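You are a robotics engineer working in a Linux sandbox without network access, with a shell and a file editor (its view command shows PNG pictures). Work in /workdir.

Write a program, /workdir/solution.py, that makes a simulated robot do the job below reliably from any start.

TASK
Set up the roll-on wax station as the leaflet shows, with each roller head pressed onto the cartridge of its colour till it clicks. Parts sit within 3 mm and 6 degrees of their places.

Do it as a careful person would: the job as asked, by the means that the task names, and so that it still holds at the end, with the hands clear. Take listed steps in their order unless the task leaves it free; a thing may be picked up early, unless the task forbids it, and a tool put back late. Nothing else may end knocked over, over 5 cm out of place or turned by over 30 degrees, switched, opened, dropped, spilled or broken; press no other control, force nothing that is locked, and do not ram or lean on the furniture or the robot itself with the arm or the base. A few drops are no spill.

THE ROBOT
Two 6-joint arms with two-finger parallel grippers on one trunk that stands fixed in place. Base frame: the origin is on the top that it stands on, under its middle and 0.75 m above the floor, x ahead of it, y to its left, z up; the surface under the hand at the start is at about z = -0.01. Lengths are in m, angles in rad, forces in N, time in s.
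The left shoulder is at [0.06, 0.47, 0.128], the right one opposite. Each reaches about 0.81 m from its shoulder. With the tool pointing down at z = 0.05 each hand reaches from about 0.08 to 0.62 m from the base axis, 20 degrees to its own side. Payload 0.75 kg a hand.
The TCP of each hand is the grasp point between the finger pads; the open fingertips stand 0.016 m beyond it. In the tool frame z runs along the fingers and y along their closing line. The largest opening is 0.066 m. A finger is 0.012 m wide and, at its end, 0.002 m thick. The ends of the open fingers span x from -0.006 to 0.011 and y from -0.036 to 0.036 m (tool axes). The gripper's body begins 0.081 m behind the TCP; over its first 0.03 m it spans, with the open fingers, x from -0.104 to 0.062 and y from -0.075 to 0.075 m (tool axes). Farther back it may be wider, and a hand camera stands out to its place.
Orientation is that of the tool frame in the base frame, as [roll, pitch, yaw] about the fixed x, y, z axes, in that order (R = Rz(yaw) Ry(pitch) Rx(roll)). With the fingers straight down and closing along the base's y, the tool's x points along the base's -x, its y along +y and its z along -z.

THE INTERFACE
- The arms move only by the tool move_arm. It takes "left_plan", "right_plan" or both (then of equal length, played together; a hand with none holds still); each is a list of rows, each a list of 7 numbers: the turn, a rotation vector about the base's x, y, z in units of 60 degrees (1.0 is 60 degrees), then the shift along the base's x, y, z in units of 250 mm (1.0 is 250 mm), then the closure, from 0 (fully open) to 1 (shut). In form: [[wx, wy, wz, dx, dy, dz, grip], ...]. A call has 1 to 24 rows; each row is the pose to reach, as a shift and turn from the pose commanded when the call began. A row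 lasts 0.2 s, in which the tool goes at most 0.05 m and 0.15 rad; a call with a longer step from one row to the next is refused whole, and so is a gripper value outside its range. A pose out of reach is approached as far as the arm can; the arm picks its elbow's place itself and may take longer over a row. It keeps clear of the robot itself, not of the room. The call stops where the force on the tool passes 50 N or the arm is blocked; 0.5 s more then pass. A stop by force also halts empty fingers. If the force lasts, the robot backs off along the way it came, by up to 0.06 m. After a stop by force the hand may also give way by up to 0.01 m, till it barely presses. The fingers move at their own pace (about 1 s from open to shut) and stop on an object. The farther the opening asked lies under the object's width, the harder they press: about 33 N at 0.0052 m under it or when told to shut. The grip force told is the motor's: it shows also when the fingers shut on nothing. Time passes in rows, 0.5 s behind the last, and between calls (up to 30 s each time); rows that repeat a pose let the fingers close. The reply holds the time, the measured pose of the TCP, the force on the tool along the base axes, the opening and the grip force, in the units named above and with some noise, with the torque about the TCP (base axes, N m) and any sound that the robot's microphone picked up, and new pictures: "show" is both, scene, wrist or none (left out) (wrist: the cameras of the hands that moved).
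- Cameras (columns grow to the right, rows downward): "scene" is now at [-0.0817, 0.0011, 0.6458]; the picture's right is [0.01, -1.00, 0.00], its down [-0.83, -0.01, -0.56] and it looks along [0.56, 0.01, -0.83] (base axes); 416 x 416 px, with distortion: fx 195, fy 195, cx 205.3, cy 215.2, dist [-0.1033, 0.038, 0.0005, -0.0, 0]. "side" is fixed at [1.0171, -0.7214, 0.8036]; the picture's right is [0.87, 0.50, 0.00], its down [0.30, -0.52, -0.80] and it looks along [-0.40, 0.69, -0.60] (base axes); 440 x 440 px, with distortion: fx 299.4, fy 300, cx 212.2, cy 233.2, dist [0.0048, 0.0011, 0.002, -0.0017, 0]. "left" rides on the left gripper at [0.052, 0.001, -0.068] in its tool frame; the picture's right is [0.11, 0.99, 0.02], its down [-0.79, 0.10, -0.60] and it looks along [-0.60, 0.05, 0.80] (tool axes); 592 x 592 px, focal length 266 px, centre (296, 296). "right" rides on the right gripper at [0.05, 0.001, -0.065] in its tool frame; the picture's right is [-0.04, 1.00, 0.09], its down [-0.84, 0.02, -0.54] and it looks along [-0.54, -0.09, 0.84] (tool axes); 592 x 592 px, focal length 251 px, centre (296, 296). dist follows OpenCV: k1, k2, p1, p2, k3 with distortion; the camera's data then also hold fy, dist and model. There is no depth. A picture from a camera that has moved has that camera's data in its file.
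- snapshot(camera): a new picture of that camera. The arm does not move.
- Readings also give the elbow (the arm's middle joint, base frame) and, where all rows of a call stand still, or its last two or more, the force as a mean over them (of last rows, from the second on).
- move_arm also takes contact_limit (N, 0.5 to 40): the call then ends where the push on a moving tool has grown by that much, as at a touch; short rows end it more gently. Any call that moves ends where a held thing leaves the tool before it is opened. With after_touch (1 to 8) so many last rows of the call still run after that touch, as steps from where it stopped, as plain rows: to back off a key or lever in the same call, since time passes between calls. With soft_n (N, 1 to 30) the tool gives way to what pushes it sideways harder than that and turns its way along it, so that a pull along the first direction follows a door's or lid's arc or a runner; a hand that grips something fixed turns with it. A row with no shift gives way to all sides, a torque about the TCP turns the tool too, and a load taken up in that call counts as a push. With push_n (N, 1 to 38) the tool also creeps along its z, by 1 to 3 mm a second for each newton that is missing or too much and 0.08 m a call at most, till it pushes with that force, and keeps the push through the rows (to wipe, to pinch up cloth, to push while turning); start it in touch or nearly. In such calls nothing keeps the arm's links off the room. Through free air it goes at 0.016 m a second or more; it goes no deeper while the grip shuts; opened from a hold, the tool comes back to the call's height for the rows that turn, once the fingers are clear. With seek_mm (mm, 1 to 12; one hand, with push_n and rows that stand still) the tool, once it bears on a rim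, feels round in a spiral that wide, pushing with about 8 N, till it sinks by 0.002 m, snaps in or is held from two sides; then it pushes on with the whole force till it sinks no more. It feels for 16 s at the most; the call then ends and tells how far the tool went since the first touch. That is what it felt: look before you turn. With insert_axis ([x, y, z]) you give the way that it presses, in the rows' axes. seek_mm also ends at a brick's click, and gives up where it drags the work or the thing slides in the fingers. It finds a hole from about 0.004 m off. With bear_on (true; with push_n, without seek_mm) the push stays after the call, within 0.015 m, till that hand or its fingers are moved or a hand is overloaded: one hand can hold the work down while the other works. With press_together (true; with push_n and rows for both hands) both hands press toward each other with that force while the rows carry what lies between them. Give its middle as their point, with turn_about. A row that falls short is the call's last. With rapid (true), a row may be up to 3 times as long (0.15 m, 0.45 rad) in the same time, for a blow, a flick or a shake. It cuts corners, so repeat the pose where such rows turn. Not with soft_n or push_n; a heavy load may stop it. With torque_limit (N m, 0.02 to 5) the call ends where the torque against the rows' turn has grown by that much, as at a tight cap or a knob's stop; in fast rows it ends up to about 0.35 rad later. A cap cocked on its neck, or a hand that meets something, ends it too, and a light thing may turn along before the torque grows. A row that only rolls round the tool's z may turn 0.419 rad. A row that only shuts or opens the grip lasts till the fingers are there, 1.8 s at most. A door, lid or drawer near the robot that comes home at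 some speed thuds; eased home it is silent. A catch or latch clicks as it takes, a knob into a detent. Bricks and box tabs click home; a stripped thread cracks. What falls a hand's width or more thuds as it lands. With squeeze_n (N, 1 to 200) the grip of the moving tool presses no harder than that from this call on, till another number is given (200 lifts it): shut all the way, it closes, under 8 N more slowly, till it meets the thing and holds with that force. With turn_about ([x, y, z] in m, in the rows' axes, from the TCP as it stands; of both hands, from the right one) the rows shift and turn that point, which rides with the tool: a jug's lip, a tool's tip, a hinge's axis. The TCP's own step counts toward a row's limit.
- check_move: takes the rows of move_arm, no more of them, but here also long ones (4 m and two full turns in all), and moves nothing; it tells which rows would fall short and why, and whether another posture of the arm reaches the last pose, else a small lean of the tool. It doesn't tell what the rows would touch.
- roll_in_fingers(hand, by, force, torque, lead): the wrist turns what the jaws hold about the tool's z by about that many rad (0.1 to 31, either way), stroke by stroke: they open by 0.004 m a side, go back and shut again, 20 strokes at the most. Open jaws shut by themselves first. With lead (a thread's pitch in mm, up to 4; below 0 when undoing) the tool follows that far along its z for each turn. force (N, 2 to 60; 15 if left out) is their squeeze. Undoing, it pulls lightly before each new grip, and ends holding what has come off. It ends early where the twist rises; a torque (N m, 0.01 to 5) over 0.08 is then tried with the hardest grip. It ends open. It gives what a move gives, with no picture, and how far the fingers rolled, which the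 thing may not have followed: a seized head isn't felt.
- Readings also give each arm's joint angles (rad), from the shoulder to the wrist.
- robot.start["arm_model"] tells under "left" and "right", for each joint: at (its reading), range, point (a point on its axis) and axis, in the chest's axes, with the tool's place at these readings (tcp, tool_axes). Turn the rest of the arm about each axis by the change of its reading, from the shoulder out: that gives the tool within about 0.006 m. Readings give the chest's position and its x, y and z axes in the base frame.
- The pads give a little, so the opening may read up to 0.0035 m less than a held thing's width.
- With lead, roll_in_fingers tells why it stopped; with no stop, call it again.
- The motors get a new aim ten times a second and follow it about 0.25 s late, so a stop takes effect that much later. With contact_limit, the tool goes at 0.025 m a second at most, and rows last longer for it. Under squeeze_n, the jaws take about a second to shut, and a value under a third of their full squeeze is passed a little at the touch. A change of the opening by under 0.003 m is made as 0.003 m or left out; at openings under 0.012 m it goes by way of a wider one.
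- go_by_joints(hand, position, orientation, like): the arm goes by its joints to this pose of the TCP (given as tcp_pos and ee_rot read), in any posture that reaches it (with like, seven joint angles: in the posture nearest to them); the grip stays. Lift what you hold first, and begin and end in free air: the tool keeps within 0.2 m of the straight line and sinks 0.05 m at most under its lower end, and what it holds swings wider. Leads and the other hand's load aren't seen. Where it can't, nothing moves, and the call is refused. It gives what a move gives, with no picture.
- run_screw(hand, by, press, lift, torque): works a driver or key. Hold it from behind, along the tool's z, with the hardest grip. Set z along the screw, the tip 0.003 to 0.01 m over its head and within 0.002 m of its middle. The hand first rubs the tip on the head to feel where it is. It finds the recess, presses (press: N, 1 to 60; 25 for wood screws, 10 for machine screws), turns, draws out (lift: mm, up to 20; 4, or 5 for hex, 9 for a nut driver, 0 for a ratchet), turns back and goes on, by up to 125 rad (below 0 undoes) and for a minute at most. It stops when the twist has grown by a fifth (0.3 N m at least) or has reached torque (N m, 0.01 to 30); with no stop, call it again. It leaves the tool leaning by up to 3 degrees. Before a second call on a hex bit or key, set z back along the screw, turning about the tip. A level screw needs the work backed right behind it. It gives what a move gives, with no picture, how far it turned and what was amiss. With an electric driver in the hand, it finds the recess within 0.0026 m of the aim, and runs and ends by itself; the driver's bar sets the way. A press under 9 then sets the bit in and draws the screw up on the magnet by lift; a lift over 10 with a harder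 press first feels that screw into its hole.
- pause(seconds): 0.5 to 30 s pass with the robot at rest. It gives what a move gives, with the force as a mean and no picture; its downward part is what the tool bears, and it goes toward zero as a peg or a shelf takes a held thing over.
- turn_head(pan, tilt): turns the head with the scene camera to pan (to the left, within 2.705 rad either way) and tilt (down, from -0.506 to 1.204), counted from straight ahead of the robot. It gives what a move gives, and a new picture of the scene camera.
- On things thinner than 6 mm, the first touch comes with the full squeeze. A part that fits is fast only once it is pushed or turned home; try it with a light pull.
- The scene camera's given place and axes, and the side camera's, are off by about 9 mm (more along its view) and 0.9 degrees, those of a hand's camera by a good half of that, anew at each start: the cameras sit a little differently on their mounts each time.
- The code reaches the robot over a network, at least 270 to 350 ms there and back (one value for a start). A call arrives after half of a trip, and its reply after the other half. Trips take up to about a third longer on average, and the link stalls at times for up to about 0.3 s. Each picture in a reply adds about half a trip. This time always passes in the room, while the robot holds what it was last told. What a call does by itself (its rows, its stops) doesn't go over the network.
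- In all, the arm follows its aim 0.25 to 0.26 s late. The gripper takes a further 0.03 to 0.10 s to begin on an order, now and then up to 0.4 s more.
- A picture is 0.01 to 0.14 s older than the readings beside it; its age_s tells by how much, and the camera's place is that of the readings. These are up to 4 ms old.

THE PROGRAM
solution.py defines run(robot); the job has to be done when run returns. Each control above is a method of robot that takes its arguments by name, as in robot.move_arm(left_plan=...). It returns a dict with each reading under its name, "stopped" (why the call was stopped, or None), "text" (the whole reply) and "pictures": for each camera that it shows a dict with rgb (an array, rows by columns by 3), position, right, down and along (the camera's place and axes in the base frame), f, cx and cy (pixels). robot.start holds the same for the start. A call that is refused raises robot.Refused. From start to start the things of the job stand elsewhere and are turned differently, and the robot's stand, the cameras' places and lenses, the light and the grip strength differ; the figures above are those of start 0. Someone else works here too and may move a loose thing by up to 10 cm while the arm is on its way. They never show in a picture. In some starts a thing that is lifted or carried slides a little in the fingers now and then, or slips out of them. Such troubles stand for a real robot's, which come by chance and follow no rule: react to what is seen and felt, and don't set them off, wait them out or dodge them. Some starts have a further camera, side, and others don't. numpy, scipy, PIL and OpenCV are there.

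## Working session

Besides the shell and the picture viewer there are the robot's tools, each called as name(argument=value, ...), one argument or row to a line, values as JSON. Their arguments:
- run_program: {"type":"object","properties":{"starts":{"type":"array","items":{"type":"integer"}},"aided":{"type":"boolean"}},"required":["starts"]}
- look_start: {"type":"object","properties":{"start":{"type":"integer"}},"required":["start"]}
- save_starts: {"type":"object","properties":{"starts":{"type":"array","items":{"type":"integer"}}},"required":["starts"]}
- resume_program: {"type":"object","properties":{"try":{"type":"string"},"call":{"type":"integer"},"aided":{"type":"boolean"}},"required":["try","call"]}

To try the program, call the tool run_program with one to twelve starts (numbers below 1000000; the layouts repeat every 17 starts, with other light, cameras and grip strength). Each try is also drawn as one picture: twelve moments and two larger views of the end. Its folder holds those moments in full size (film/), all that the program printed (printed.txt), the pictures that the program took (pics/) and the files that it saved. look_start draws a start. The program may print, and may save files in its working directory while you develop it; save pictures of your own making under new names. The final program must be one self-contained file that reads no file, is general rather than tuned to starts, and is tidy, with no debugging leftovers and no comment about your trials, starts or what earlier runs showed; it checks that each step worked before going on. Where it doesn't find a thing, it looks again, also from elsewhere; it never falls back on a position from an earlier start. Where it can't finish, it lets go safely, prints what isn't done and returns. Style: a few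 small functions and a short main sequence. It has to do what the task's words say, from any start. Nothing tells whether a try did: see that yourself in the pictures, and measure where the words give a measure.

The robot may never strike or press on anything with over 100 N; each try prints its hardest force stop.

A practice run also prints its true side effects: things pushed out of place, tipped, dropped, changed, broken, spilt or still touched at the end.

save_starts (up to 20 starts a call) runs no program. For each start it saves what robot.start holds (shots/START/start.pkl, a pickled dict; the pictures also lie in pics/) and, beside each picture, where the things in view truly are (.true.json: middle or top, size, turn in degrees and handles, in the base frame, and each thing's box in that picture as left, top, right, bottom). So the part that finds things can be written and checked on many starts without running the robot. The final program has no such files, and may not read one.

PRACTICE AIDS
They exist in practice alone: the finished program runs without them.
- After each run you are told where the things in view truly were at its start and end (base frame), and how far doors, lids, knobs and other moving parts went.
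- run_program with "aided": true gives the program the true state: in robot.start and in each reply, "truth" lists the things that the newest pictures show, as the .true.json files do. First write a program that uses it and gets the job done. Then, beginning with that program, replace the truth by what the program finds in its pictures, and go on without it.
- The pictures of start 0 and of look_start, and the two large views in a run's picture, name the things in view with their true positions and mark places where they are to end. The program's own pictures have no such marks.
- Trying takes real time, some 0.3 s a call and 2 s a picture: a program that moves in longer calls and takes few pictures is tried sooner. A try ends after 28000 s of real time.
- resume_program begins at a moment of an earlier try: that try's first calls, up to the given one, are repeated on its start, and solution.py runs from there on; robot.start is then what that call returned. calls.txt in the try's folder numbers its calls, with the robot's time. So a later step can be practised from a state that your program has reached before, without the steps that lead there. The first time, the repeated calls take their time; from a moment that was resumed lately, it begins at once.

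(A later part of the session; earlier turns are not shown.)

```bash
cd /workdir; cat runs/008_start4/log.txt
```

```text
3 ===== carton left True
11 confirm [-0.19 -0.09 -0.13 -0.25 0.02 -0.02] [0.96 0.86] [46 62]
16 confirm [-0.01 0.04 0.03 -0.04 0.07 0.01] [0.97 0.86 0.98] [46 62 50]
22 at grip [-0.08 -0.25 -0.04 -0.13 -0.21 -0.2]
25 gripped 0.017 0.0174 9.9 [-0.12 -0.12 0.94 -0.15 -0.49 -0.21]
27 in hand [-0.47 0.32 -0.02 0.06 -0.02 -0.24] [0.94] [44] 0.0169 #0
33 in hand [-0.06 -0.34 0.07 -0 -0.06 -0.06] [0.95] [43] 0.0169 #1
36 above [-0.58 1.1 3.9 -0.14 0.04 0.03] F [1.7 -4.1 -0.5]
42 settled [0.28 -0.39 4.1 -0.03 -0.06 -0.01] F [-4.1 6.0 -3.0]
42 in hand [-0.06 0.3 -0.01 -0.03 -0.03 0.06] [0.96] [40] 0.0169 #2
42 receiver [0.19 -0.07 0.22 -0.01 0.06 -0.09] [0.93] [41] #3
50 settled [1.2 -0.17 2.7 -0.02 -0.27 -0.02] F [-3.6 6.2 -2.9]
53 straight [0.29 0.22 -5.4 0.09 -0.03 -0.03] F [1.1 -2.0 0]
55 home [-0.46 -0.59 -24.3 -0.09 0.12 0.34] F [0.9 -1.0 4.3]
56 beyond [-1.3 -1.0 -24.4 -0.16 0.46 0.27] F [0.3 2.0 11.9]
78 RESULT carton [-0.55 -0.29 3.2 0.15 0.01 0.3] [0.97 0.94 0.88] [47 48 49] #4
78 ===== warmer right True
98 confirm [-0.58 -0.13 0.15 -0.1 0.31 -0.08] [0.91 0.98] [76 49]
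102 confirm [0.2 -0.01 -0.08 -0.01 -0.16 0.02] [0.9 0.98 0.97] [76 49 70]
112 at grip [-0.36 0.55 0.3 -0.03 0.26 -0.09]
114 gripped 0.0361 0.0368 33.4 [0.52 0.75 0.21 0.02 0.06 -0.41]
116 in hand [-0.42 0.03 -0.06 0.14 -0.24 -0.19] [0.94] [59] 0.0361 #5
116 Traceback (most recent call last):
           ~~~~~~~~~~~~^^
Refused: row 1 steps farther than a row can; nothing moved
```

```bash
cd /workdir && grep -v confirm runs/008_start7/log.txt
```

```text
5 ===== carton left True
29 at grip [0.11 0.04 0.8 -0.11 -0.3 -0.18]
32 gripped 0.0172 0.0177 9.5 [1.5 -0.46 2.9 -0.17 -0.36 0.1]
34 in hand [-1.1 1.1 -0.04 -1.0 0.13 0.67] [0.94] [48] 0.0172 #0
48 in hand [0.11 0.1 0.27 -0.1 0.06 0.06] [0.93] [46] 0.0172 #1
51 above [0.66 -0.89 2.2 -0.22 0.51 -0.28] F [6.5 -7.2 -0.1]
57 settled [0.36 -0.45 5.5 0.06 0 -0.12] F [-4.2 4.7 -2.6]
57 in hand [0.37 -0.58 -0.01 0.09 0.19 -0.12] [0.92] [51] 0.0172 #2
57 receiver [-0.14 0.1 0.2 -0.01 0.05 -0.01] [0.95] [59] #3
65 settled [-0.16 0.42 0.92 -0.01 0.14 -0.01] F [6.0 -7.7 -1.4]
67 straight [0.03 -0.38 -4.9 0.2 0.09 -0.02] F [5.7 -8.4 -0.2]
69 home [1.3 -0.22 -24.0 0.26 -0.37 -0.23] F [-1.6 2.0 3.2]
71 beyond [2.1 0.36 -24.0 0.37 -0.59 -0.3] F [-0.1 1.8 5.8]
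88 RESULT carton [0.61 0.45 3.5 0.36 -0.07 -0.33] [0.97 0.79 0.95] [50 61 50] #4
88 ===== warmer left True
116 at grip [-0.34 -0.18 -0.31 -0.06 -0.06 0.2]
118 gripped 0.0368 0.0374 32.6 [-0.45 -0.47 -0.42 0.06 -0.03 0.03]
120 in hand [-0.15 -0.01 -0.16 -0.06 -0.02 0.13] [0.9] [62] 0.0368 #5
126 in hand [0.47 0.16 0.37 -0.04 0.11 0.03] [0.93] [60] 0.0368 #6
129 above [1.3 -1.1 0.73 -0 -0.47 -0.11] F [4.2 -7.1 0.7]
135 settled [-0.58 -2.6 5.8 -0.31 0.27 0.32] F [2.7 -3.1 -1.7]
135 in hand [-0.21 0.18 -0.02 -0.01 -0.06 0] [0.95] [60] 0.0368 #7
135 receiver [0.11 -0.15 -0.01 0.01 -0.01 -0.02] [0.91] [24] #8
143 settled [0.06 -0.5 3.1 -0.02 -0.06 0.13] F [-4.7 6.4 -3.3]
145 straight [0.46 0.22 -7.5 0.1 -0.17 -0.08] F [2.8 -3.9 0.2]
147 home [-0.47 -0.31 -23.7 -0.19 0.23 0.08] F [0.9 -0.1 6.7]
149 beyond [-1.3 -0.51 -23.8 -0.31 0.63 0.21] F [1.9 -1.7 11.5]
166 RESULT warmer [-0.68 -0.25 3.8 -0.1 0.07 0.13] [0.97 0.95 0.89] [59 72 68] #9
166 ===== pink cartridge right True
194 at grip [-0.27 -0.04 -0.08 0 0.03 0.1]
196 gripped 0.0228 0.0236 32.9 [-0.24 -0.05 -0.1 0.18 0.12 0.19]
198 in hand [0.11 0.04 0.13 0.23 0 -0.16] [0.84] [20] 0.0228 #10
208 in hand [0.23 -0.49 0.04 0.05 0.08 0.01] [0.87] [18] 0.0228 #11
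211 above [0.42 2.1 1.6 -0.08 -0.17 -0.15] F [5.8 7.7 1.9]
214 settled [0.24 0.2 4.0 -0.05 0.12 -0.09] F [3.2 5.1 1.1]
214 in hand [-0.13 -0.18 -0.06 -0.1 0.09 0.04] [0.89] [18] 0.0228 #12
214 receiver [0.02 0.13 -0 -0.01 0 -0.01] [0.98] [12] #13
222 settled [-0.3 0.58 3.3 0.08 -0.18 -0.15] F [-2.0 -3.4 -2.4]
224 straight [-0.13 0.04 -4.1 -0 0.1 -0.15] F [5.0 6.7 1.2]
228 home [-1.5 0.15 -80.5 0.07 0.31 -0.06] F [-0.7 0.3 1.6]
230 beyond [-1.4 0.34 -83.7 0.07 0.38 -0.04] F [1.2 2.8 11.1]
249 RESULT pink cartridge [-1.6 4.2 0.43 6.1 -0.02 -0.25] [0.91 0.75 0.76] [20 15 21] #14
249 ===== pink head right True
275 at grip [0.03 -0.06 -0.48 0.04 0.11 -0.14]
277 gripped 0.0228 0.0236 33.4 [0.72 -0.77 -0.46 -0.06 -0.14 -0.14]
279 in hand [-0.41 -0.33 0.18 -0.16 0.66 -0.09] [0.81] [89] 0.0228 #15
291 in hand [0.12 0.25 0.28 0.06 -0.21 -0.07] [0.79] [86] 0.0228 #16
294 above [0.64 0.02 3.9 -0.07 -0.1 -0.15] F [4.5 7.0 0.9]
300 settled [0.4 -0.14 3.3 -0.07 -0.12 0.08] F [-2.8 -4.8 -1.8]
300 in hand [0.18 -0.09 0.24 -0.04 0.45 -0.02] [0.79] [84] 0.0228 #17
300 receiver [-0.22 0.15 -0.02 -0.01 -0.01 0.01] [0.72] [2] #18
308 settled [-0.25 -1.4 1.1 -0.15 0.14 -0.13] F [3.5 6.0 1.0]
310 straight [-0.07 -1.0 0.38 -0.5 -0.49 0.12] F [1.2 0.6 2.5]
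315  tilted [-1.9 -1.9 5.5 9.7 -4.5 0.06] F [-4.2 -4.3 -2.1]
317  down [-1.2 -1.5 0.34 9.7 -4.6 0.08] F [1.9 3.8 5.0]
318  slid [0.08 -0.25 0.97 9.5 -4.5 -0.27] F [-2.6 -6.8 -1.4]
321  level [2.2 0.79 1.3 -0.49 -0.61 0.11] F [4.2 5.7 3.6]
323  in [-0.63 -0.65 0.84 -0.5 -0.49 0.07] F [-1.5 -1.8 -0.1]
333  tilted [1.9 2.2 5.8 -9.5 4.4 -0.08] F [-1.2 0.2 -2.3]
334  down [1.8 3.3 0.91 -9.5 4.4 0] F [1.6 5.0 1.8]
336  slid [-2.4 -2.3 1.3 -9.4 4.6 0.02] F [1.8 7.5 0.8]
339  level [-2.0 -3.2 -0.45 -0.11 -0.26 -0.15] F [-2.8 -2.1 1.1]
340  in [-1.1 -2.1 -0.94 -0.21 -0.55 -0.28] F [1.0 2.7 11.4]
352  tilted [-1.4 2.5 7.4 -9.6 -4.7 -0.17] F [0.2 0.9 -0.6]
353  down [-1.8 3.7 0.42 -9.7 -4.7 -0.43] F [1.2 2.4 3.4]
355  slid [0.49 -0.85 2.1 -9.7 -4.8 0.12] F [-4.4 -5.6 -1.4]
358  level [2.1 -1.7 0.98 -0.22 -0.46 0.11] F [-5.1 -6.7 1.1]
360  in [0.4 -1.5 0.03 -0.49 -0.7 -0.18] F [3.2 5.5 3.0]
367  tilted [2.1 -2.3 6.1 9.7 4.4 0.04] F [-3.5 -5.2 -1.1]
369  down [1.1 -1.9 1.8 9.9 4.6 0.17] F [6.4 8.0 2.0]
370  slid [-2.4 0.13 1.9 9.8 4.6 0.16] F [3.9 5.6 1.2]
373  level [-1.7 0.7 0.45 -0 -0.14 -0.14] F [4.2 6.6 3.7]
375  in [-0.15 -1.1 -0.32 -0.29 -0.17 -0.14] F [-3.9 -5.5 3.3]
375 Traceback (most recent call last):
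  File "solution.py", line 39, in run
    pick(sc,p,sc.move);p.pose=None;insert(sc,sc.move.arm,p,r,at,d)
                                   ~~~~~~^^^^^^^^^^^^^^^^^^^^^^^^^
  File "solution.py", line 24, in insert
    if z>-0.003: raise Trouble('not in')
                 ^^^^^^^^^^^^^^^^^^^^^^^
lib.Trouble: not in
```

View /workdir/runs/008_start7/film.png

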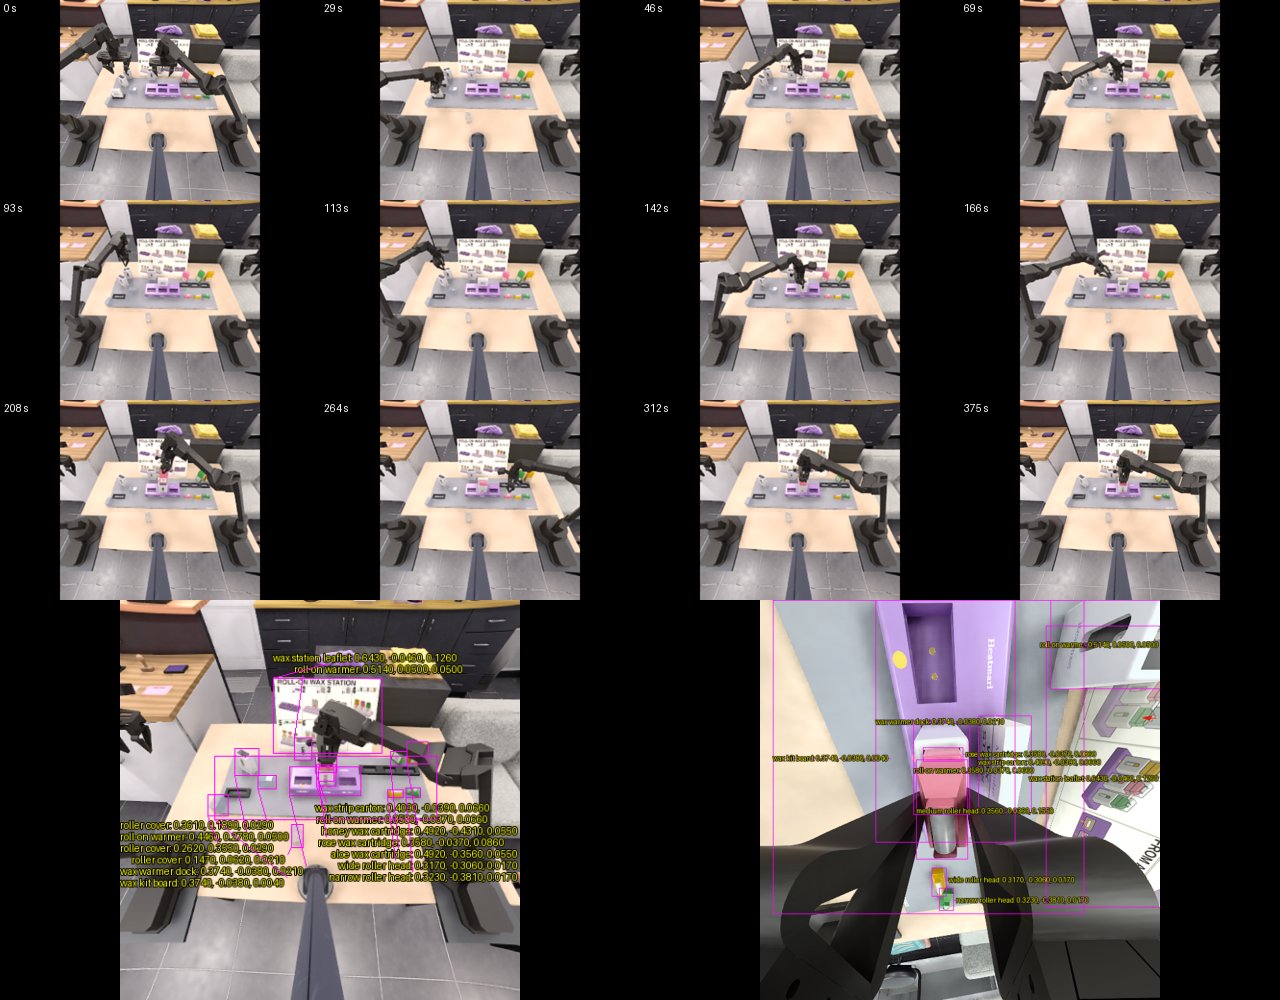

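```bash
cd /workdir && ls -la . src dev runs | head -100 && wc -l src/*.py && cat src/a_geometry.py src/b_shapes.py
```

```text
.:
total 44
drwxr-xr-x  9 agent agent 4096 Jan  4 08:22 .
drwxr-xr-x 22 root  root  4096 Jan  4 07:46 ..
drwxr-xr-x  3 agent agent 4096 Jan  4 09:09 dev
-rw-r--r--  1 agent agent  611 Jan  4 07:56 mont.py
drwxr-xr-x  2 agent agent 4096 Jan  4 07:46 pics
drwxr-xr-x 24 agent agent 4096 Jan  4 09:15 runs
drwxr-xr-x 22 agent agent 4096 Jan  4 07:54 shots
-rw-r--r--  1 agent agent 3255 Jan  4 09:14 solution.py
drwxr-xr-x  2 agent agent 4096 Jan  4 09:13 src
drwxr-xr-x  3 agent agent 4096 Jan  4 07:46 start0
drwxr-xr-x  2 agent agent 4096 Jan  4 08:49 v

dev:
total 64
drwxr-xr-x 3 agent agent 4096 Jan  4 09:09 .
drwxr-xr-x 9 agent agent 4096 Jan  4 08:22 ..
drwxr-xr-x 2 agent agent 4096 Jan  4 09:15 __pycache__
-rw-r--r-- 1 agent agent 3711 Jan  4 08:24 cal.py
-rw-r--r-- 1 agent agent 2763 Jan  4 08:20 crops.py
-rw-r--r-- 1 agent agent 1371 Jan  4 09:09 det.py
-rw-r--r-- 1 agent agent   89 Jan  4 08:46 detall.sh
-rw-r--r-- 1 agent agent 7140 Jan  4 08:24 dims.py
-rw-r--r-- 1 agent agent 2160 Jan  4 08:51 dims2.py
-rw-r--r-- 1 agent agent 2382 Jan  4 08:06 fitkin.py
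-rw-r--r-- 1 agent agent 3383 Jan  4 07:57 kin.py
-rw-r--r-- 1 agent agent 1415 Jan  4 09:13 lib.py
-rw-r--r-- 1 agent agent 4429 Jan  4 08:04 sfm.py
-rw-r--r-- 1 agent agent 2789 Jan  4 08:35 survopt.py

runs:
total 96
drwxr-xr-x 24 agent agent 4096 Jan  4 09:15 .
drwxr-xr-x  9 agent agent 4096 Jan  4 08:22 ..
drwxr-xr-x  3 agent agent 4096 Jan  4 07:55 002_start8
drwxr-xr-x  4 agent agent 4096 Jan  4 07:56 003_start0
drwxr-xr-x  4 agent agent 4096 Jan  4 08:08 004_start0
drwxr-xr-x  4 agent agent 4096 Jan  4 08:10 004_start11
drwxr-xr-x  4 agent agent 4096 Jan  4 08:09 004_start8
drwxr-xr-x  4 agent agent 4096 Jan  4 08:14 005_start0
drwxr-xr-x  4 agent agent 4096 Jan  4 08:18 005_start1
drwxr-xr-x  4 agent agent 4096 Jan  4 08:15 005_start11
drwxr-xr-x  4 agent agent 4096 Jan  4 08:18 005_start2
drwxr-xr-x  4 agent agent 4096 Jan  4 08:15 005_start8
drwxr-xr-x  4 agent agent 4096 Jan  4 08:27 006_start2
drwxr-xr-x  4 agent agent 4096 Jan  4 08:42 007_start0
drwxr-xr-x  4 agent agent 4096 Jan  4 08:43 007_start1
drwxr-xr-x  4 agent agent 4096 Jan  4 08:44 007_start2
drwxr-xr-x  4 agent agent 4096 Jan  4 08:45 007_start3
drwxr-xr-x  4 agent agent 4096 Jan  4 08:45 007_start4
drwxr-xr-x  4 agent agent 4096 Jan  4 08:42 007_start5
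drwxr-xr-x  4 agent agent 4096 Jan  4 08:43 007_start6
drwxr-xr-x  4 agent agent 4096 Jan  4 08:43 007_start7
drwxr-xr-x  4 agent agent 4096 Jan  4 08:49 007_start8
drwxr-xr-x  4 agent agent 4096 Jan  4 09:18 008_start4
drwxr-xr-x  4 agent agent 4096 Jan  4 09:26 008_start7

src:
total 76
drwxr-xr-x 2 agent agent  4096 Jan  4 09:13 .
drwxr-xr-x 9 agent agent  4096 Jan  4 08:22 ..
-rw-r--r-- 1 agent agent  3893 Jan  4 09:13 a_geometry.py
-rw-r--r-- 1 agent agent  3057 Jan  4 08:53 b_shapes.py
-rw-r--r-- 1 agent agent  7436 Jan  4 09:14 c_arm.py
-rw-r--r-- 1 agent agent  8208 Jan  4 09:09 d_vision.py
-rw-r--r-- 1 agent agent  4260 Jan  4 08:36 e_survey.py
-rw-r--r-- 1 agent agent 12488 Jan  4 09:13 f_scene.py
-rw-r--r-- 1 agent agent  8198 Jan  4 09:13 g_plan.py
-rw-r--r-- 1 agent agent  3058 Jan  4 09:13 h_skills.py
  124 src/a_geometry.py
   66 src/b_shapes.py
  153 src/c_arm.py
  134 src/d_vision.py
   81 src/e_survey.py
  208 src/f_scene.py
  144 src/g_plan.py
   70 src/h_skills.py
  980 total
"""Set up the roll-on wax station: carton, warmers, cartridges, roller heads, covers.

The hands first photograph the table from many sides. These pictures calibrate both arms and
show where each part lies. Every part is then picked, turned upright or passed to the other
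hand by way of the table if need be, measured in the fingers, fitted and checked by eye.
Lengths are in metres unless marked as mm; poses are 4 x 4 matrices in the base frame.
"""
import functools
import itertools
from collections import namedtuple

import cv2
import numpy as np
from scipy.interpolate import BPoly
from scipy.ndimage import uniform_filter
from scipy.spatial.transform import Rotation

MM, DEG = 0.001, np.pi / 180
X, Y, Z = np.eye(3)
inv, norm = np.linalg.inv, np.linalg.norm


class Trouble(Exception):
    """A step did not work out; the text says what was seen or felt."""


# ---------------------------------------------------------------- geometry

def unit(v):
    return v / (norm(v, axis=-1, keepdims=True) + 1e-12)


def dot(a, b):
    return np.einsum("...i,...i", a, b)


def shift(v):
    T = np.eye(4)
    T[:3, 3] = v
    return T


def turn(v):
    T = np.eye(4)
    T[:3, :3] = cv2.Rodrigues(np.asarray(v, float))[0]
    return T


def frame(origin, z, x):
    """The pose at origin with this z axis and its x axis as near to x as can be."""
    T = shift(origin)
    y = unit(np.cross(z, x))
    T[:3, :3] = np.c_[np.cross(y, unit(z)), y, unit(z)]
    return T


def apply(T, points):
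    return points @ T[:3, :3].T + T[:3, 3]


def difference(A, B):
    """Shift and turn that lead from pose A to pose B, along the base axes."""
    return np.r_[B[:3, 3] - A[:3, 3], Rotation.from_matrix(B[:3, :3] @ A[:3, :3].T).as_rotvec()]


def moved(T, step):
    return shift(T[:3, 3] + step[:3]) @ turn(step[3:6]) @ shift(-T[:3, 3]) @ T


def apart(A, B):
    """Distance and angle between two poses."""
    return norm(difference(A, B).reshape(2, 3), axis=1)


def spread(a, b, gap):
    count = max(1, round(norm(b - a) / gap))
    return a + (b - a) * (np.arange(count)[:, None] + 0.5) / count


SIGNS = np.array(list(itertools.product((-1, 1), repeat=3)))


def block(foot, z0, z1, top=None, at=(0, 0)):
    """Corners of an upright block, given in mm by its foot's and its top's size."""
    size = np.where(SIGNS[:, 2:] > 0, top or foot, foot)
    return np.c_[SIGNS[:, :2] * size / 2 + at, np.where(SIGNS[:, 2] > 0, z1, z0)] * MM


def fill(corners, gap):
    """Points throughout a block, about this far apart."""
    grid = corners.reshape(2, 2, 2, 3)
    for axis in range(3):
        a, b = np.moveaxis(grid, axis, 0)
        grid = np.linspace(a, b, 2 + int(norm(b - a, axis=-1).mean() / gap), axis=axis)
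    return grid.reshape(-1, 3)


def faces(corners):
    """The six planes of a block (-x, +x, -y, +y, -z, +z) as rows of outward normal and offset."""
    planes = []
    for axis, sign in itertools.product(range(3), (-1, 1)):
        a, b, c, d = corners[SIGNS[:, axis] == sign]
        normal = unit(np.cross(d - a, c - b))
        normal *= np.sign(normal @ (a - corners.mean(0)))
        planes.append(np.r_[normal, -normal @ (a + b + c + d) / 4])
    return np.array(planes)


def clearance(points, solids):
    """How far at least each point is from the nearest of the solids (sets of planes)."""
    rows = np.float32(np.insert(points.reshape(-1, 3).T, 3, 1, axis=0))
    return np.min([(np.float32(planes) @ rows).max(0) for planes in solids], 0).reshape(points.shape[:-1])


def hidden(points, eyes, solids):
    """Which points lie behind one of the solids (sets of planes), seen from their eyes."""
    out = np.zeros(len(points), bool)
    for planes in solids:
        a, b = (planes[:, :3] @ p.T + planes[:, 3:] for p in (points, eyes))
        t = a / (a - b + 1e-12)
        out |= np.where(a > b, t, 0).max(0) < np.where(a > b, 1, t).min(0)
    return out


# ---------------------------------------------------------------- what the parts look like

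class Shape:
    """Edge points and solids of a part about its middle: x is its width, y its depth, z up.

    blocks holds (corners, edge radius in mm); marks holds flat blocks: rims, windows, labels.
    """

    def __init__(self, blocks, marks=(), scale=1.0):
        corners = np.vstack([c for c, _ in blocks]) * scale
        self.size = np.ptp(corners, axis=0)
        self.middle = middle = corners.min(0) + self.size / 2
        self.corners = corners - middle
        self.blocks = [c * scale - middle for c, _ in blocks]
        self.solids, rows, gap = [], [], norm(self.size) ** 0.5 / 50
        for c, (_, radius) in zip(self.blocks, blocks):
            rows += self.block_edges(faces(c), radius * MM * scale, gap)
            self.solids.append(faces(c) + [0, 0, 0, (0.3 + 0.4 * radius) * MM])
        for c in marks:
            rows += self.mark_edges(c * scale - middle, gap)
        self.points, self.along, self.face_a, self.face_b, self.radius = np.split(
            np.array(rows), [3, 6, 9, 12], axis=1)

    @staticmethod
    def block_edges(planes, radius, gap):
        ids = (SIGNS > 0) + [0, 2, 4]
        core = [np.linalg.solve(planes[i, :3], -planes[i, 3] - radius) for i in ids]
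        return [np.r_[p, unit(core[j] - core[i]), planes[shared, :3].ravel(), radius]
                for i, j in itertools.combinations(range(8), 2)
                if len(shared := np.intersect1d(ids[i], ids[j])) == 2
                for p in spread(core[i], core[j], gap)]

    @staticmethod
    def mark_edges(corners, gap):
        normal = (np.ptp(corners, axis=0) < 1e-9) * np.sign(corners[0])
        return [np.r_[p, unit(b - a), normal, normal, 0]
                for a, b in itertools.combinations(np.unique(corners, axis=0), 2)
                if np.count_nonzero(b - a) == 1 for p in spread(a, b, gap)]




def rim(size, z, at=(0, 0)):
    return block(size, z, z, at=at)


def panels(width, z0, z1, depth):
    return [block((width, 0), z0, z1, at=(0, side * depth / 2)) for side in (-1, 1)]


def roller_head(width):
    ears = [(block((2.2, 11.5), 26, 31.3, at=(side * (width / 2 - 1.1), 0)), 0.5) for side in (-1, 1)]
    return [(block((52, 24), 0, 14), 0.4), (block((52, 24), 14, 26, (1.08 * width - 4.8, 11.5)), 0), *ears], []


# The kit's drawing in mm. Its true scale is measured on the dock.
BAYS, SLOT = [(-86, -16), (0, -16), (86, -16)], (0, 36)
MODELS = {
    "dock": ([(block((274, 112), 2.3, 40), 6.8)],
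             [rim((66.6, 38.6), 40, bay) for bay in BAYS] + [rim((76.5, 18.5), 40, SLOT)]),
    "carton": ([(block((76, 18), 0, 100), 0)], []),
    "warmer": ([(block((66, 38), 0, 100), 4)], [rim((52.6, 24.6), 100)] + panels(13.1, 38.6, 82.9, 38)),
    "cartridge": ([(block((52, 24), 0, 100), 3), (block((46, 18), 96, 110), 2.2)], panels(38.5, 9.4, 50.3, 24)),
    "wide head": roller_head(46), "medium head": roller_head(29), "narrow head": roller_head(16),
    "cover": ([(block((58.4, 30.2), 1, 55.6), 0)], []),
}
```

```bash
cd /workdir && cat src/c_arm.py src/d_vision.py
```

```text
# ---------------------------------------------------------------- the arms

SHOULDERS = {"left": [0.06, 0.47, 0.128], "right": [0.06, -0.47, 0.128]}
LINKS = np.array([[0, 0, 0], [0, 0, 0], [0.05955, 0, 0.3], [0, 0, 0.3], [0, 0, 0], [0, 0, 0.19975]])
AXES = [2, 1, 1, 2, 1, 2]
LOWEST, HIGHEST = np.array([[-2.0, -1.2, 0.5, -2.0, 0.35, -2.9], [2.0, 1.12, 2.8, 2.0, 2.08, 2.9]])
STIFFNESS = np.array([43, 265, 227, 78, 37, 10.4])      # N m / rad
FULLY_OPEN = 0.066


def chain(q):
    """The frames of the six joints about the shoulder; the last is the tool's."""
    frames = [np.eye(4)]
    for angle, link, axis in zip(np.moveaxis(q, -1, 0), LINKS, AXES):
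        T = np.zeros(angle.shape + (4, 4)) + shift(link)
        a, b = (axis + 1) % 3, (axis + 2) % 3
        T[..., a, a] = T[..., b, b] = np.cos(angle)
        T[..., b, a], T[..., a, b] = np.sin(angle), -np.sin(angle)
        frames.append(frames[-1] @ T)
    return np.array(frames[1:])


def solve_joints(T):
    """Joint angles for tool poses about the shoulder, elbow up; NaN where they are too far."""
    x, y, z = np.moveaxis(T[..., :3, 3] - T[..., :3, :3] @ LINKS[5], -1, 0)
    upper, fore, crank = norm(LINKS[2]), norm(LINKS[3]), np.arctan2(LINKS[2, 0], LINKS[2, 2])
    cos = (x * x + y * y + z * z - upper ** 2 - fore ** 2) / (2 * upper * fore)
    bend = np.arccos(np.where(abs(cos) < 1, cos, np.nan))
    lean = np.arctan2(np.hypot(x, y), z) - np.arctan2(fore * np.sin(bend), upper + fore * cos)
    q = np.stack([np.arctan2(y, x), lean - crank, bend + crank] + [0 * x] * 3, -1)
    W = chain(q)[2][..., :3, :3].swapaxes(-1, -2) @ T[..., :3, :3]
    q[..., 3:] = np.stack([np.arctan2(W[..., 1, 2], W[..., 0, 2]), np.arccos(W[..., 2, 2].clip(-1, 1)),
                           np.arctan2(W[..., 2, 1], -W[..., 2, 0])], -1)
    return q


def in_range(q):
    return ((q > LOWEST) & (q < HIGHEST)).all(-1)


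def torques(frames, point, force):
    """What each joint bears of a force at a point."""
    return dot(np.cross(point - frames[:, :3, 3], force), frames[range(6), :3, AXES])


def lag(q, heading):
    """How far a command has to lead the soft joints: their sag, and their friction on this heading."""
    frames = chain(q)
    elbow, wrist, tool = (torques(frames, frames[i, :3, 3], Z) for i in (2, 3, 5))
    sag = np.array([0, elbow[1] + wrist[1] + tool[1], 2 * wrist[2], 3.1 * tool[3], 2 * tool[4], 0])
    return (sag + heading * [0.27, 0.15 + 0.47 * abs(sag[1]), 0.47, 0.1, 0.11, 0.3]) * DEG


class Arm:
    """One arm, moved by its true joint angles. `errors` holds what the calibration found:
    six joint offsets, the camera's shift and turn on its bracket, the shoulder's shift and turn."""

    def __init__(self, robot, side):
        self.robot, self.side, self.reply = robot, side, robot.start
        self.errors, self.heading, self.bias = np.zeros(18), np.zeros(6), np.zeros(6)
        self.opening, self.squeeze, self.held, self.in_hand = FULLY_OPEN, 200, None, None
        self.aim, self.goal, self.effort, self.width = self.reading(), self.angles(), np.zeros(6), 0

    def read(self, name):
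        return np.array(self.reply[f"{self.side}_{name}"])

    def reading(self):
        return shift(self.read("tcp_pos")) @ turn(Rotation.from_euler("xyz", self.read("ee_rot")).as_rotvec())

    def angles(self):
        signs = [-1 if self.side == "left" else 1, 1] * 3
        return self.read("joint angles")[[0, 1, 3, 4, 5, 6]] * np.take(signs, [0, 1, 1, 0, 1, 0])

    def base(self):
        return moved(shift(SHOULDERS[self.side]), self.errors[12:])

    def correction(self, q):
        """What turns a pose as read, at these joint readings, into the true one."""
        return self.base() @ chain(q + self.errors[:6])[5] @ inv(shift(SHOULDERS[self.side]) @ chain(q)[5])

    def tool(self):
        return self.correction(self.angles()) @ self.reading()

    def joints(self, T):
        return solve_joints(inv(self.base()) @ T)

    def pose(self, q):
        return self.base() @ chain(q)[5]

    def command(self, q, effort):
        """The pose to ask for so that the joints come to rest at q."""
        self.heading = np.clip(self.heading + (q - self.goal) / (0.06 * DEG), -1, 1)
        self.goal, self.effort = q, effort
        return shift(SHOULDERS[self.side]) @ chain(q - self.errors[:6] + lag(q, self.heading) + self.bias + effort)[5]

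    def jump(self, q):
        """An absolute command, which also makes the commanded pose known again after a stop."""
        aim = self.command(q, np.zeros(6))
        self.reply = self.robot.go_by_joints(
            hand=self.side, position=aim[:3, 3].tolist(),
            orientation=Rotation.from_matrix(aim[:3, :3]).as_euler("xyz").tolist())
        self.aim = aim

    def play(self, aims, **options):
        for first in range(0, len(aims), 24):
            rows = [[*np.roll(difference(self.aim, aim), 3) / np.repeat([60 * DEG, 0.25], 3),
                     1 - self.opening / FULLY_OPEN] for aim in aims[first:first + 24]]
            self.reply = self.robot.move_arm(**{self.side + "_plan": np.array(rows).tolist()}, **options)
            self.aim = aims[first + len(rows) - 1]
            why = self.reply["stopped"] or "out of reach" in self.reply["text"] and "out of reach"
            if why:
                self.jump(self.joints(self.tool()))
                raise Trouble(f"the {self.side} arm stopped: {why}")

    def follow(self, path, speed=1.0, effort=np.zeros(6), rows=1):
        """Go along path(s), joint angles for s from 0 to 1, easing in and out, and build up an effort."""
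        for count in itertools.count(rows):
            s = np.linspace(0, 1, count + 1)
            qs = path(s - np.sin(2 * np.pi * s) / 16)
            if np.isnan(qs).any():
                raise Trouble(f"the way is out of the {self.side} arm's reach")
            steps = np.diff(self.pose(qs), axis=0)
            if max(norm(steps[:, :3, 3], axis=1).max() / 0.038, norm(steps[:, :3, :3], axis=(1, 2)).max() / 0.17) < speed:
                break
        aims = [self.command(q, e) for q, e in zip(qs[1:], np.linspace(self.effort, effort, count + 1)[1:])]
        self.play(aims + aims[-1:])

    def swing(self, q, speed=1.0):
        start = self.goal
        self.follow(lambda s: start + np.outer(s, q - start), speed)

    def line(self, T, speed=0.5, force=0 * Z, point=0 * Z, rows=1):
        """Go straight to a pose, and end up bearing with a force on what touches the given point."""
        start, effort = self.pose(self.goal), torques(self.base() @ chain(self.joints(T)), point, force) / STIFFNESS
        step = difference(start, T)
        self.follow(lambda s: self.joints(np.array([moved(start, step * t) for t in s])), speed, effort, rows)

    def settle(self, within=0.6 * MM, lever=0.03):
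        """In free air, trim the command till the point `lever` ahead of the tool is where it should be."""
        goal = self.goal
        for _ in range(5):
            miss, angle = apart(self.tool() @ shift(Z * lever), self.pose(goal) @ shift(Z * lever))
            if miss < within and angle < within * 8:
                return
            now = self.joints(self.tool())
            self.bias, self.goal = np.clip(self.bias + 0.5 * (goal - now), -DEG, DEG), now
            self.swing(goal)

    def grip(self, opening, squeeze=200):
        self.opening = min(opening, FULLY_OPEN)
        self.play([self.aim] * 3, squeeze_n=squeeze)


# ---------------------------------------------------------------- pictures and edge fitting

GREY_BLUE_GREEN = np.float32([[0.17, 0.17, 0.17], [-1.5, 0.3, 1.2], [-0.5, 0.5, 0]])
HUES = {"purple": (122, 153, 30), "yellow": (14, 32, 140), "pink": (157, 179, 60), "green": (45, 80, 85)}


def fingers(opening):
    """The two fingers in the tool frame, each as two blocks that narrow toward their outer ridge."""
    sections = {16: (2.5, 7.5, 5, 0, 3), -40: (0, 26, 10, 5, 23), -78: (0, 28, 12, 11, 31)}

    def corner(side, x, outer, z):
        middle, inner_width, outer_width, inner_y, outer_y = sections[z]
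        return [middle + x * (outer_width if outer else inner_width),
                side * (opening / 2 / MM + (outer_y if outer else inner_y)), z]

    return [MM * np.array([corner(side, x, y == side, ends[int(z > 0)]) for x, y, z in SIGNS])
            for side in (-1, 1) for ends in ((-40, 16), (-78, -40))]


class View:
    """A new picture from an arm's hand camera, with a mask of what the fingers leave free."""

    def __init__(self, arm):
        picture = arm.robot.snapshot(camera=arm.side)["pictures"][arm.side]
        self.arm, self.q, self.rgb, self.f = arm, arm.angles(), np.asarray(picture["rgb"], np.uint8), picture["f"]
        self.centre = np.array([picture["cx"], picture["cy"]]) - 0.5
        axes = Rotation.from_matrix(np.transpose([picture[k] for k in ("right", "down", "along")]))
        self.as_read = shift(picture["position"]) @ turn(axes.as_rotvec())
        self.locate()
        on_tool = inv(arm.tool()) @ self.pose
        small = cv2.resize(self.rgb, None, fx=0.25, fy=0.25)
        grid = np.indices(small.shape[:2])[::-1].reshape(2, -1).T * 4 + 1.5
        mask = hidden(apply(on_tool, self.rays(grid)), on_tool[None, :3, 3],
                      map(faces, fingers(arm.read("grip_width")))).reshape(small.shape[:2]).astype(np.uint8)
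        mask = cv2.dilate(mask, np.ones((25, 25))) & (small.max(2) < 70) | cv2.erode(mask, np.ones((13, 13)))
        self.free = np.pad(cv2.dilate(mask, np.ones((3, 3)))[1:-1, 1:-1] == 0, 1)

    def locate(self):
        self.pose = self.arm.correction(self.q) @ self.as_read @ moved(np.eye(4), self.arm.errors[6:12])
        self.eye = self.pose[:3, 3]
        return self.pose

    def rays(self, pixels):
        return np.c_[(pixels - self.centre) / self.f, np.ones(len(pixels))]

    def pixels(self, points):
        c = (points - self.eye) @ self.pose[:3, :3]
        return (c[..., :2] / np.maximum(c[..., 2:], 1e-4) * self.f + self.centre).astype(np.float32)

    def shows(self, points):
        cell = np.clip(self.pixels(points) / 4, 0, len(self.free) - 1).astype(int)
        return self.free[cell[..., 1], cell[..., 0]]

    def tinted(self, colour):
        """The saturation of the pixels that have one of the kit's colours, 0 elsewhere."""
        low, high, saturation = HUES[colour]
        hsv = cv2.cvtColor(self.rgb, cv2.COLOR_RGB2HSV)
        return cv2.inRange(hsv, (low, saturation, 35), (high, 255, 255)) & hsv[..., 1]

    def edges(self, colour):
        """For pixels at a sharp edge (with a colour: one that borders on it), the normal of the plane
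        through the camera and that edge, shortened the farther the pixel is from the edge."""
        image, (height, width) = self.rgb @ GREY_BLUE_GREEN.T, self.rgb.shape[:2]
        image[..., 1:] = cv2.GaussianBlur(image[..., 1:], (0, 0), 1)
        sharp = 8 * (cv2.GaussianBlur(image, (0, 0), 1) - 0.6 * cv2.GaussianBlur(image, (0, 0), 2))
        dx, dy = (cv2.Sobel(sharp, cv2.CV_32F, *order) for order in ((1, 0), (0, 1)))
        grain = np.median(np.hypot(dx, dy)[::4, ::4].max(2)[self.free])
        lines = cv2.Canny(dx.astype(np.int16), dy.astype(np.int16), 1.7 * grain, 2.7 * grain, L2gradient=True)
        if colour:
            lines[cv2.dilate(self.tinted(colour), np.ones((7, 7))) == 0] = 0
        near = np.maximum(1 - (np.minimum(cv2.distanceTransform(~lines, cv2.DIST_L2, 3), 9) / 3.6) ** 2, 0)
        angle = np.arctan2(*(cv2.GaussianBlur(t.sum(2), (0, 0), 1.5) for t in (2 * dx * dy, dx * dx - dy * dy))) / 2
        rays = self.rays(np.indices((height, width))[::-1].reshape(2, -1).T).reshape(height, width, 3)
        normals = unit(np.cross(rays, np.dstack([-np.sin(angle), np.cos(angle), 0 * angle]))) @ self.pose[:3, :3].T
        return np.float32(normals * near[..., None])

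    def sample(self, points, image=None):
        """The picture's values at a two-dimensional array of points."""
        return cv2.remap(self.rgb if image is None else image, self.pixels(points), None,
                         cv2.INTER_LINEAR, borderMode=cv2.BORDER_REPLICATE)


def outline(shape, T, views, solids):
    """The edge points that the views would show of a shape at pose T: view, place, normal, direction."""
    eyes = np.array([view.eye for view in views])
    ray = unit(shape.points - apply(inv(T), eyes)[:, None])
    a, b = -dot(ray, shape.face_a), -dot(ray, shape.face_b)
    across, outward = np.cross(shape.along, ray), unit(shape.face_a + shape.face_b)
    seen = (np.maximum(a, b) > 0.08) & (norm(across, axis=-1) > 0.2) & ((a * b < 0) | (shape.radius[:, 0] < 1.3 * MM))
    across = unit(across) * np.where(dot(across, outward) < 0, -1, 1)[..., None]
    points = apply(T, shape.points + shape.radius * np.where((a * b < 0)[..., None], across, outward))
    seen &= np.array([view.shows(p) for view, p in zip(views, points)])
    seen[seen] = ~hidden(points[seen], eyes[np.nonzero(seen)[0]], [s @ inv(T) for s in shape.solids] + list(solids))
    view, point = np.nonzero(seen)
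    return view, points[seen], across[seen] @ T[:3, :3].T, shape.along[point] @ T[:3, :3].T


def measure(shape, T, views, solids, reach):
    """Seek an edge within reach of each outline point: view, place, normal, offset, pixel size, clearness."""
    which, points, across, along = outline(shape, T, views, solids)
    pixel = norm(points - np.array([view.eye for view in views])[which], axis=1) / 280
    step, t = np.maximum(reach / 8, pixel / 2), np.arange(-9, 10)
    grid = (points[:, None, None] + (across * step[:, None])[:, None, None] * t[:, None]
            + (along * pixel[:, None])[:, None, None] * np.arange(-2, 3)[:, None, None])
    strips = np.zeros(grid.shape, np.float32)
    for i in np.unique(which):
        strips[which == i] = views[i].sample(grid[which == i].reshape(-1, 95, 3)).reshape(-1, 5, 19, 3)
    slopes = strips[:, :, 2:] - strips[:, :, :-2]
    g, rows = norm(slopes.mean(1), axis=-1), np.arange(len(points))
    peaks = (g[:, 1:-1] >= g[:, 2:]) & (g[:, 1:-1] >= g[:, :-2])
    j = (peaks * g[:, 1:-1] ** 0.6 * np.exp(-t[2:-2] ** 2 / 32)).argmax(1) + 1
    before, peak, after = g[rows, j - 1], g[rows, j], g[rows, j + 1]
    offset = (j - 8 + np.clip((after - before) / (2 * (2 * peak - before - after) + 1e-6), -0.5, 0.5)) * step
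    peak = np.maximum(peak - norm(slopes[rows, :, j].std(1), axis=-1), 0)
    return which, points, across, offset, pixel, peak ** 2 / (peak ** 2 + 36)


def fit(shape, start, views, solids=(), reaches=(6, 4, 3, 2, 1, 1), doubt=(10, 10, 10, 15, 15, 15), about=None):
    """Pull a shape onto the edges in the views. doubt tells in mm and degrees how far it may have
    shifted and turned along the axes of the pose `about`. Returns the new pose and, view by view,
    how many outline points found their edge and how many there are."""
    about = start if about is None else about
    T, x, prior = start, np.zeros(6), (np.repeat([MM, DEG], 3) * doubt) ** -2
    for reach in np.array(reaches) * MM:
        which, points, across, offset, pixel, clear = measure(shape, T, views, solids, reach)
        across = across @ about[:3, :3]
        J = np.c_[across, np.cross(apply(inv(about), points) - x[:3], across)]
        weight = 0.3 * clear / (np.maximum(pixel / 2 + 0.1 * MM, reach / 3) ** 2 + offset ** 2)
        x += np.linalg.solve(J.T @ (J * weight[:, None]) + np.diag(prior), J.T @ (weight * offset) - prior * x)
        T = about @ moved(np.eye(4), x) @ inv(about) @ start
    found = np.bincount(which, clear * np.exp(-(offset / (pixel + 0.3 * MM)) ** 2 / 2), len(views))
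    return T, found, np.bincount(which, minlength=len(views))
```

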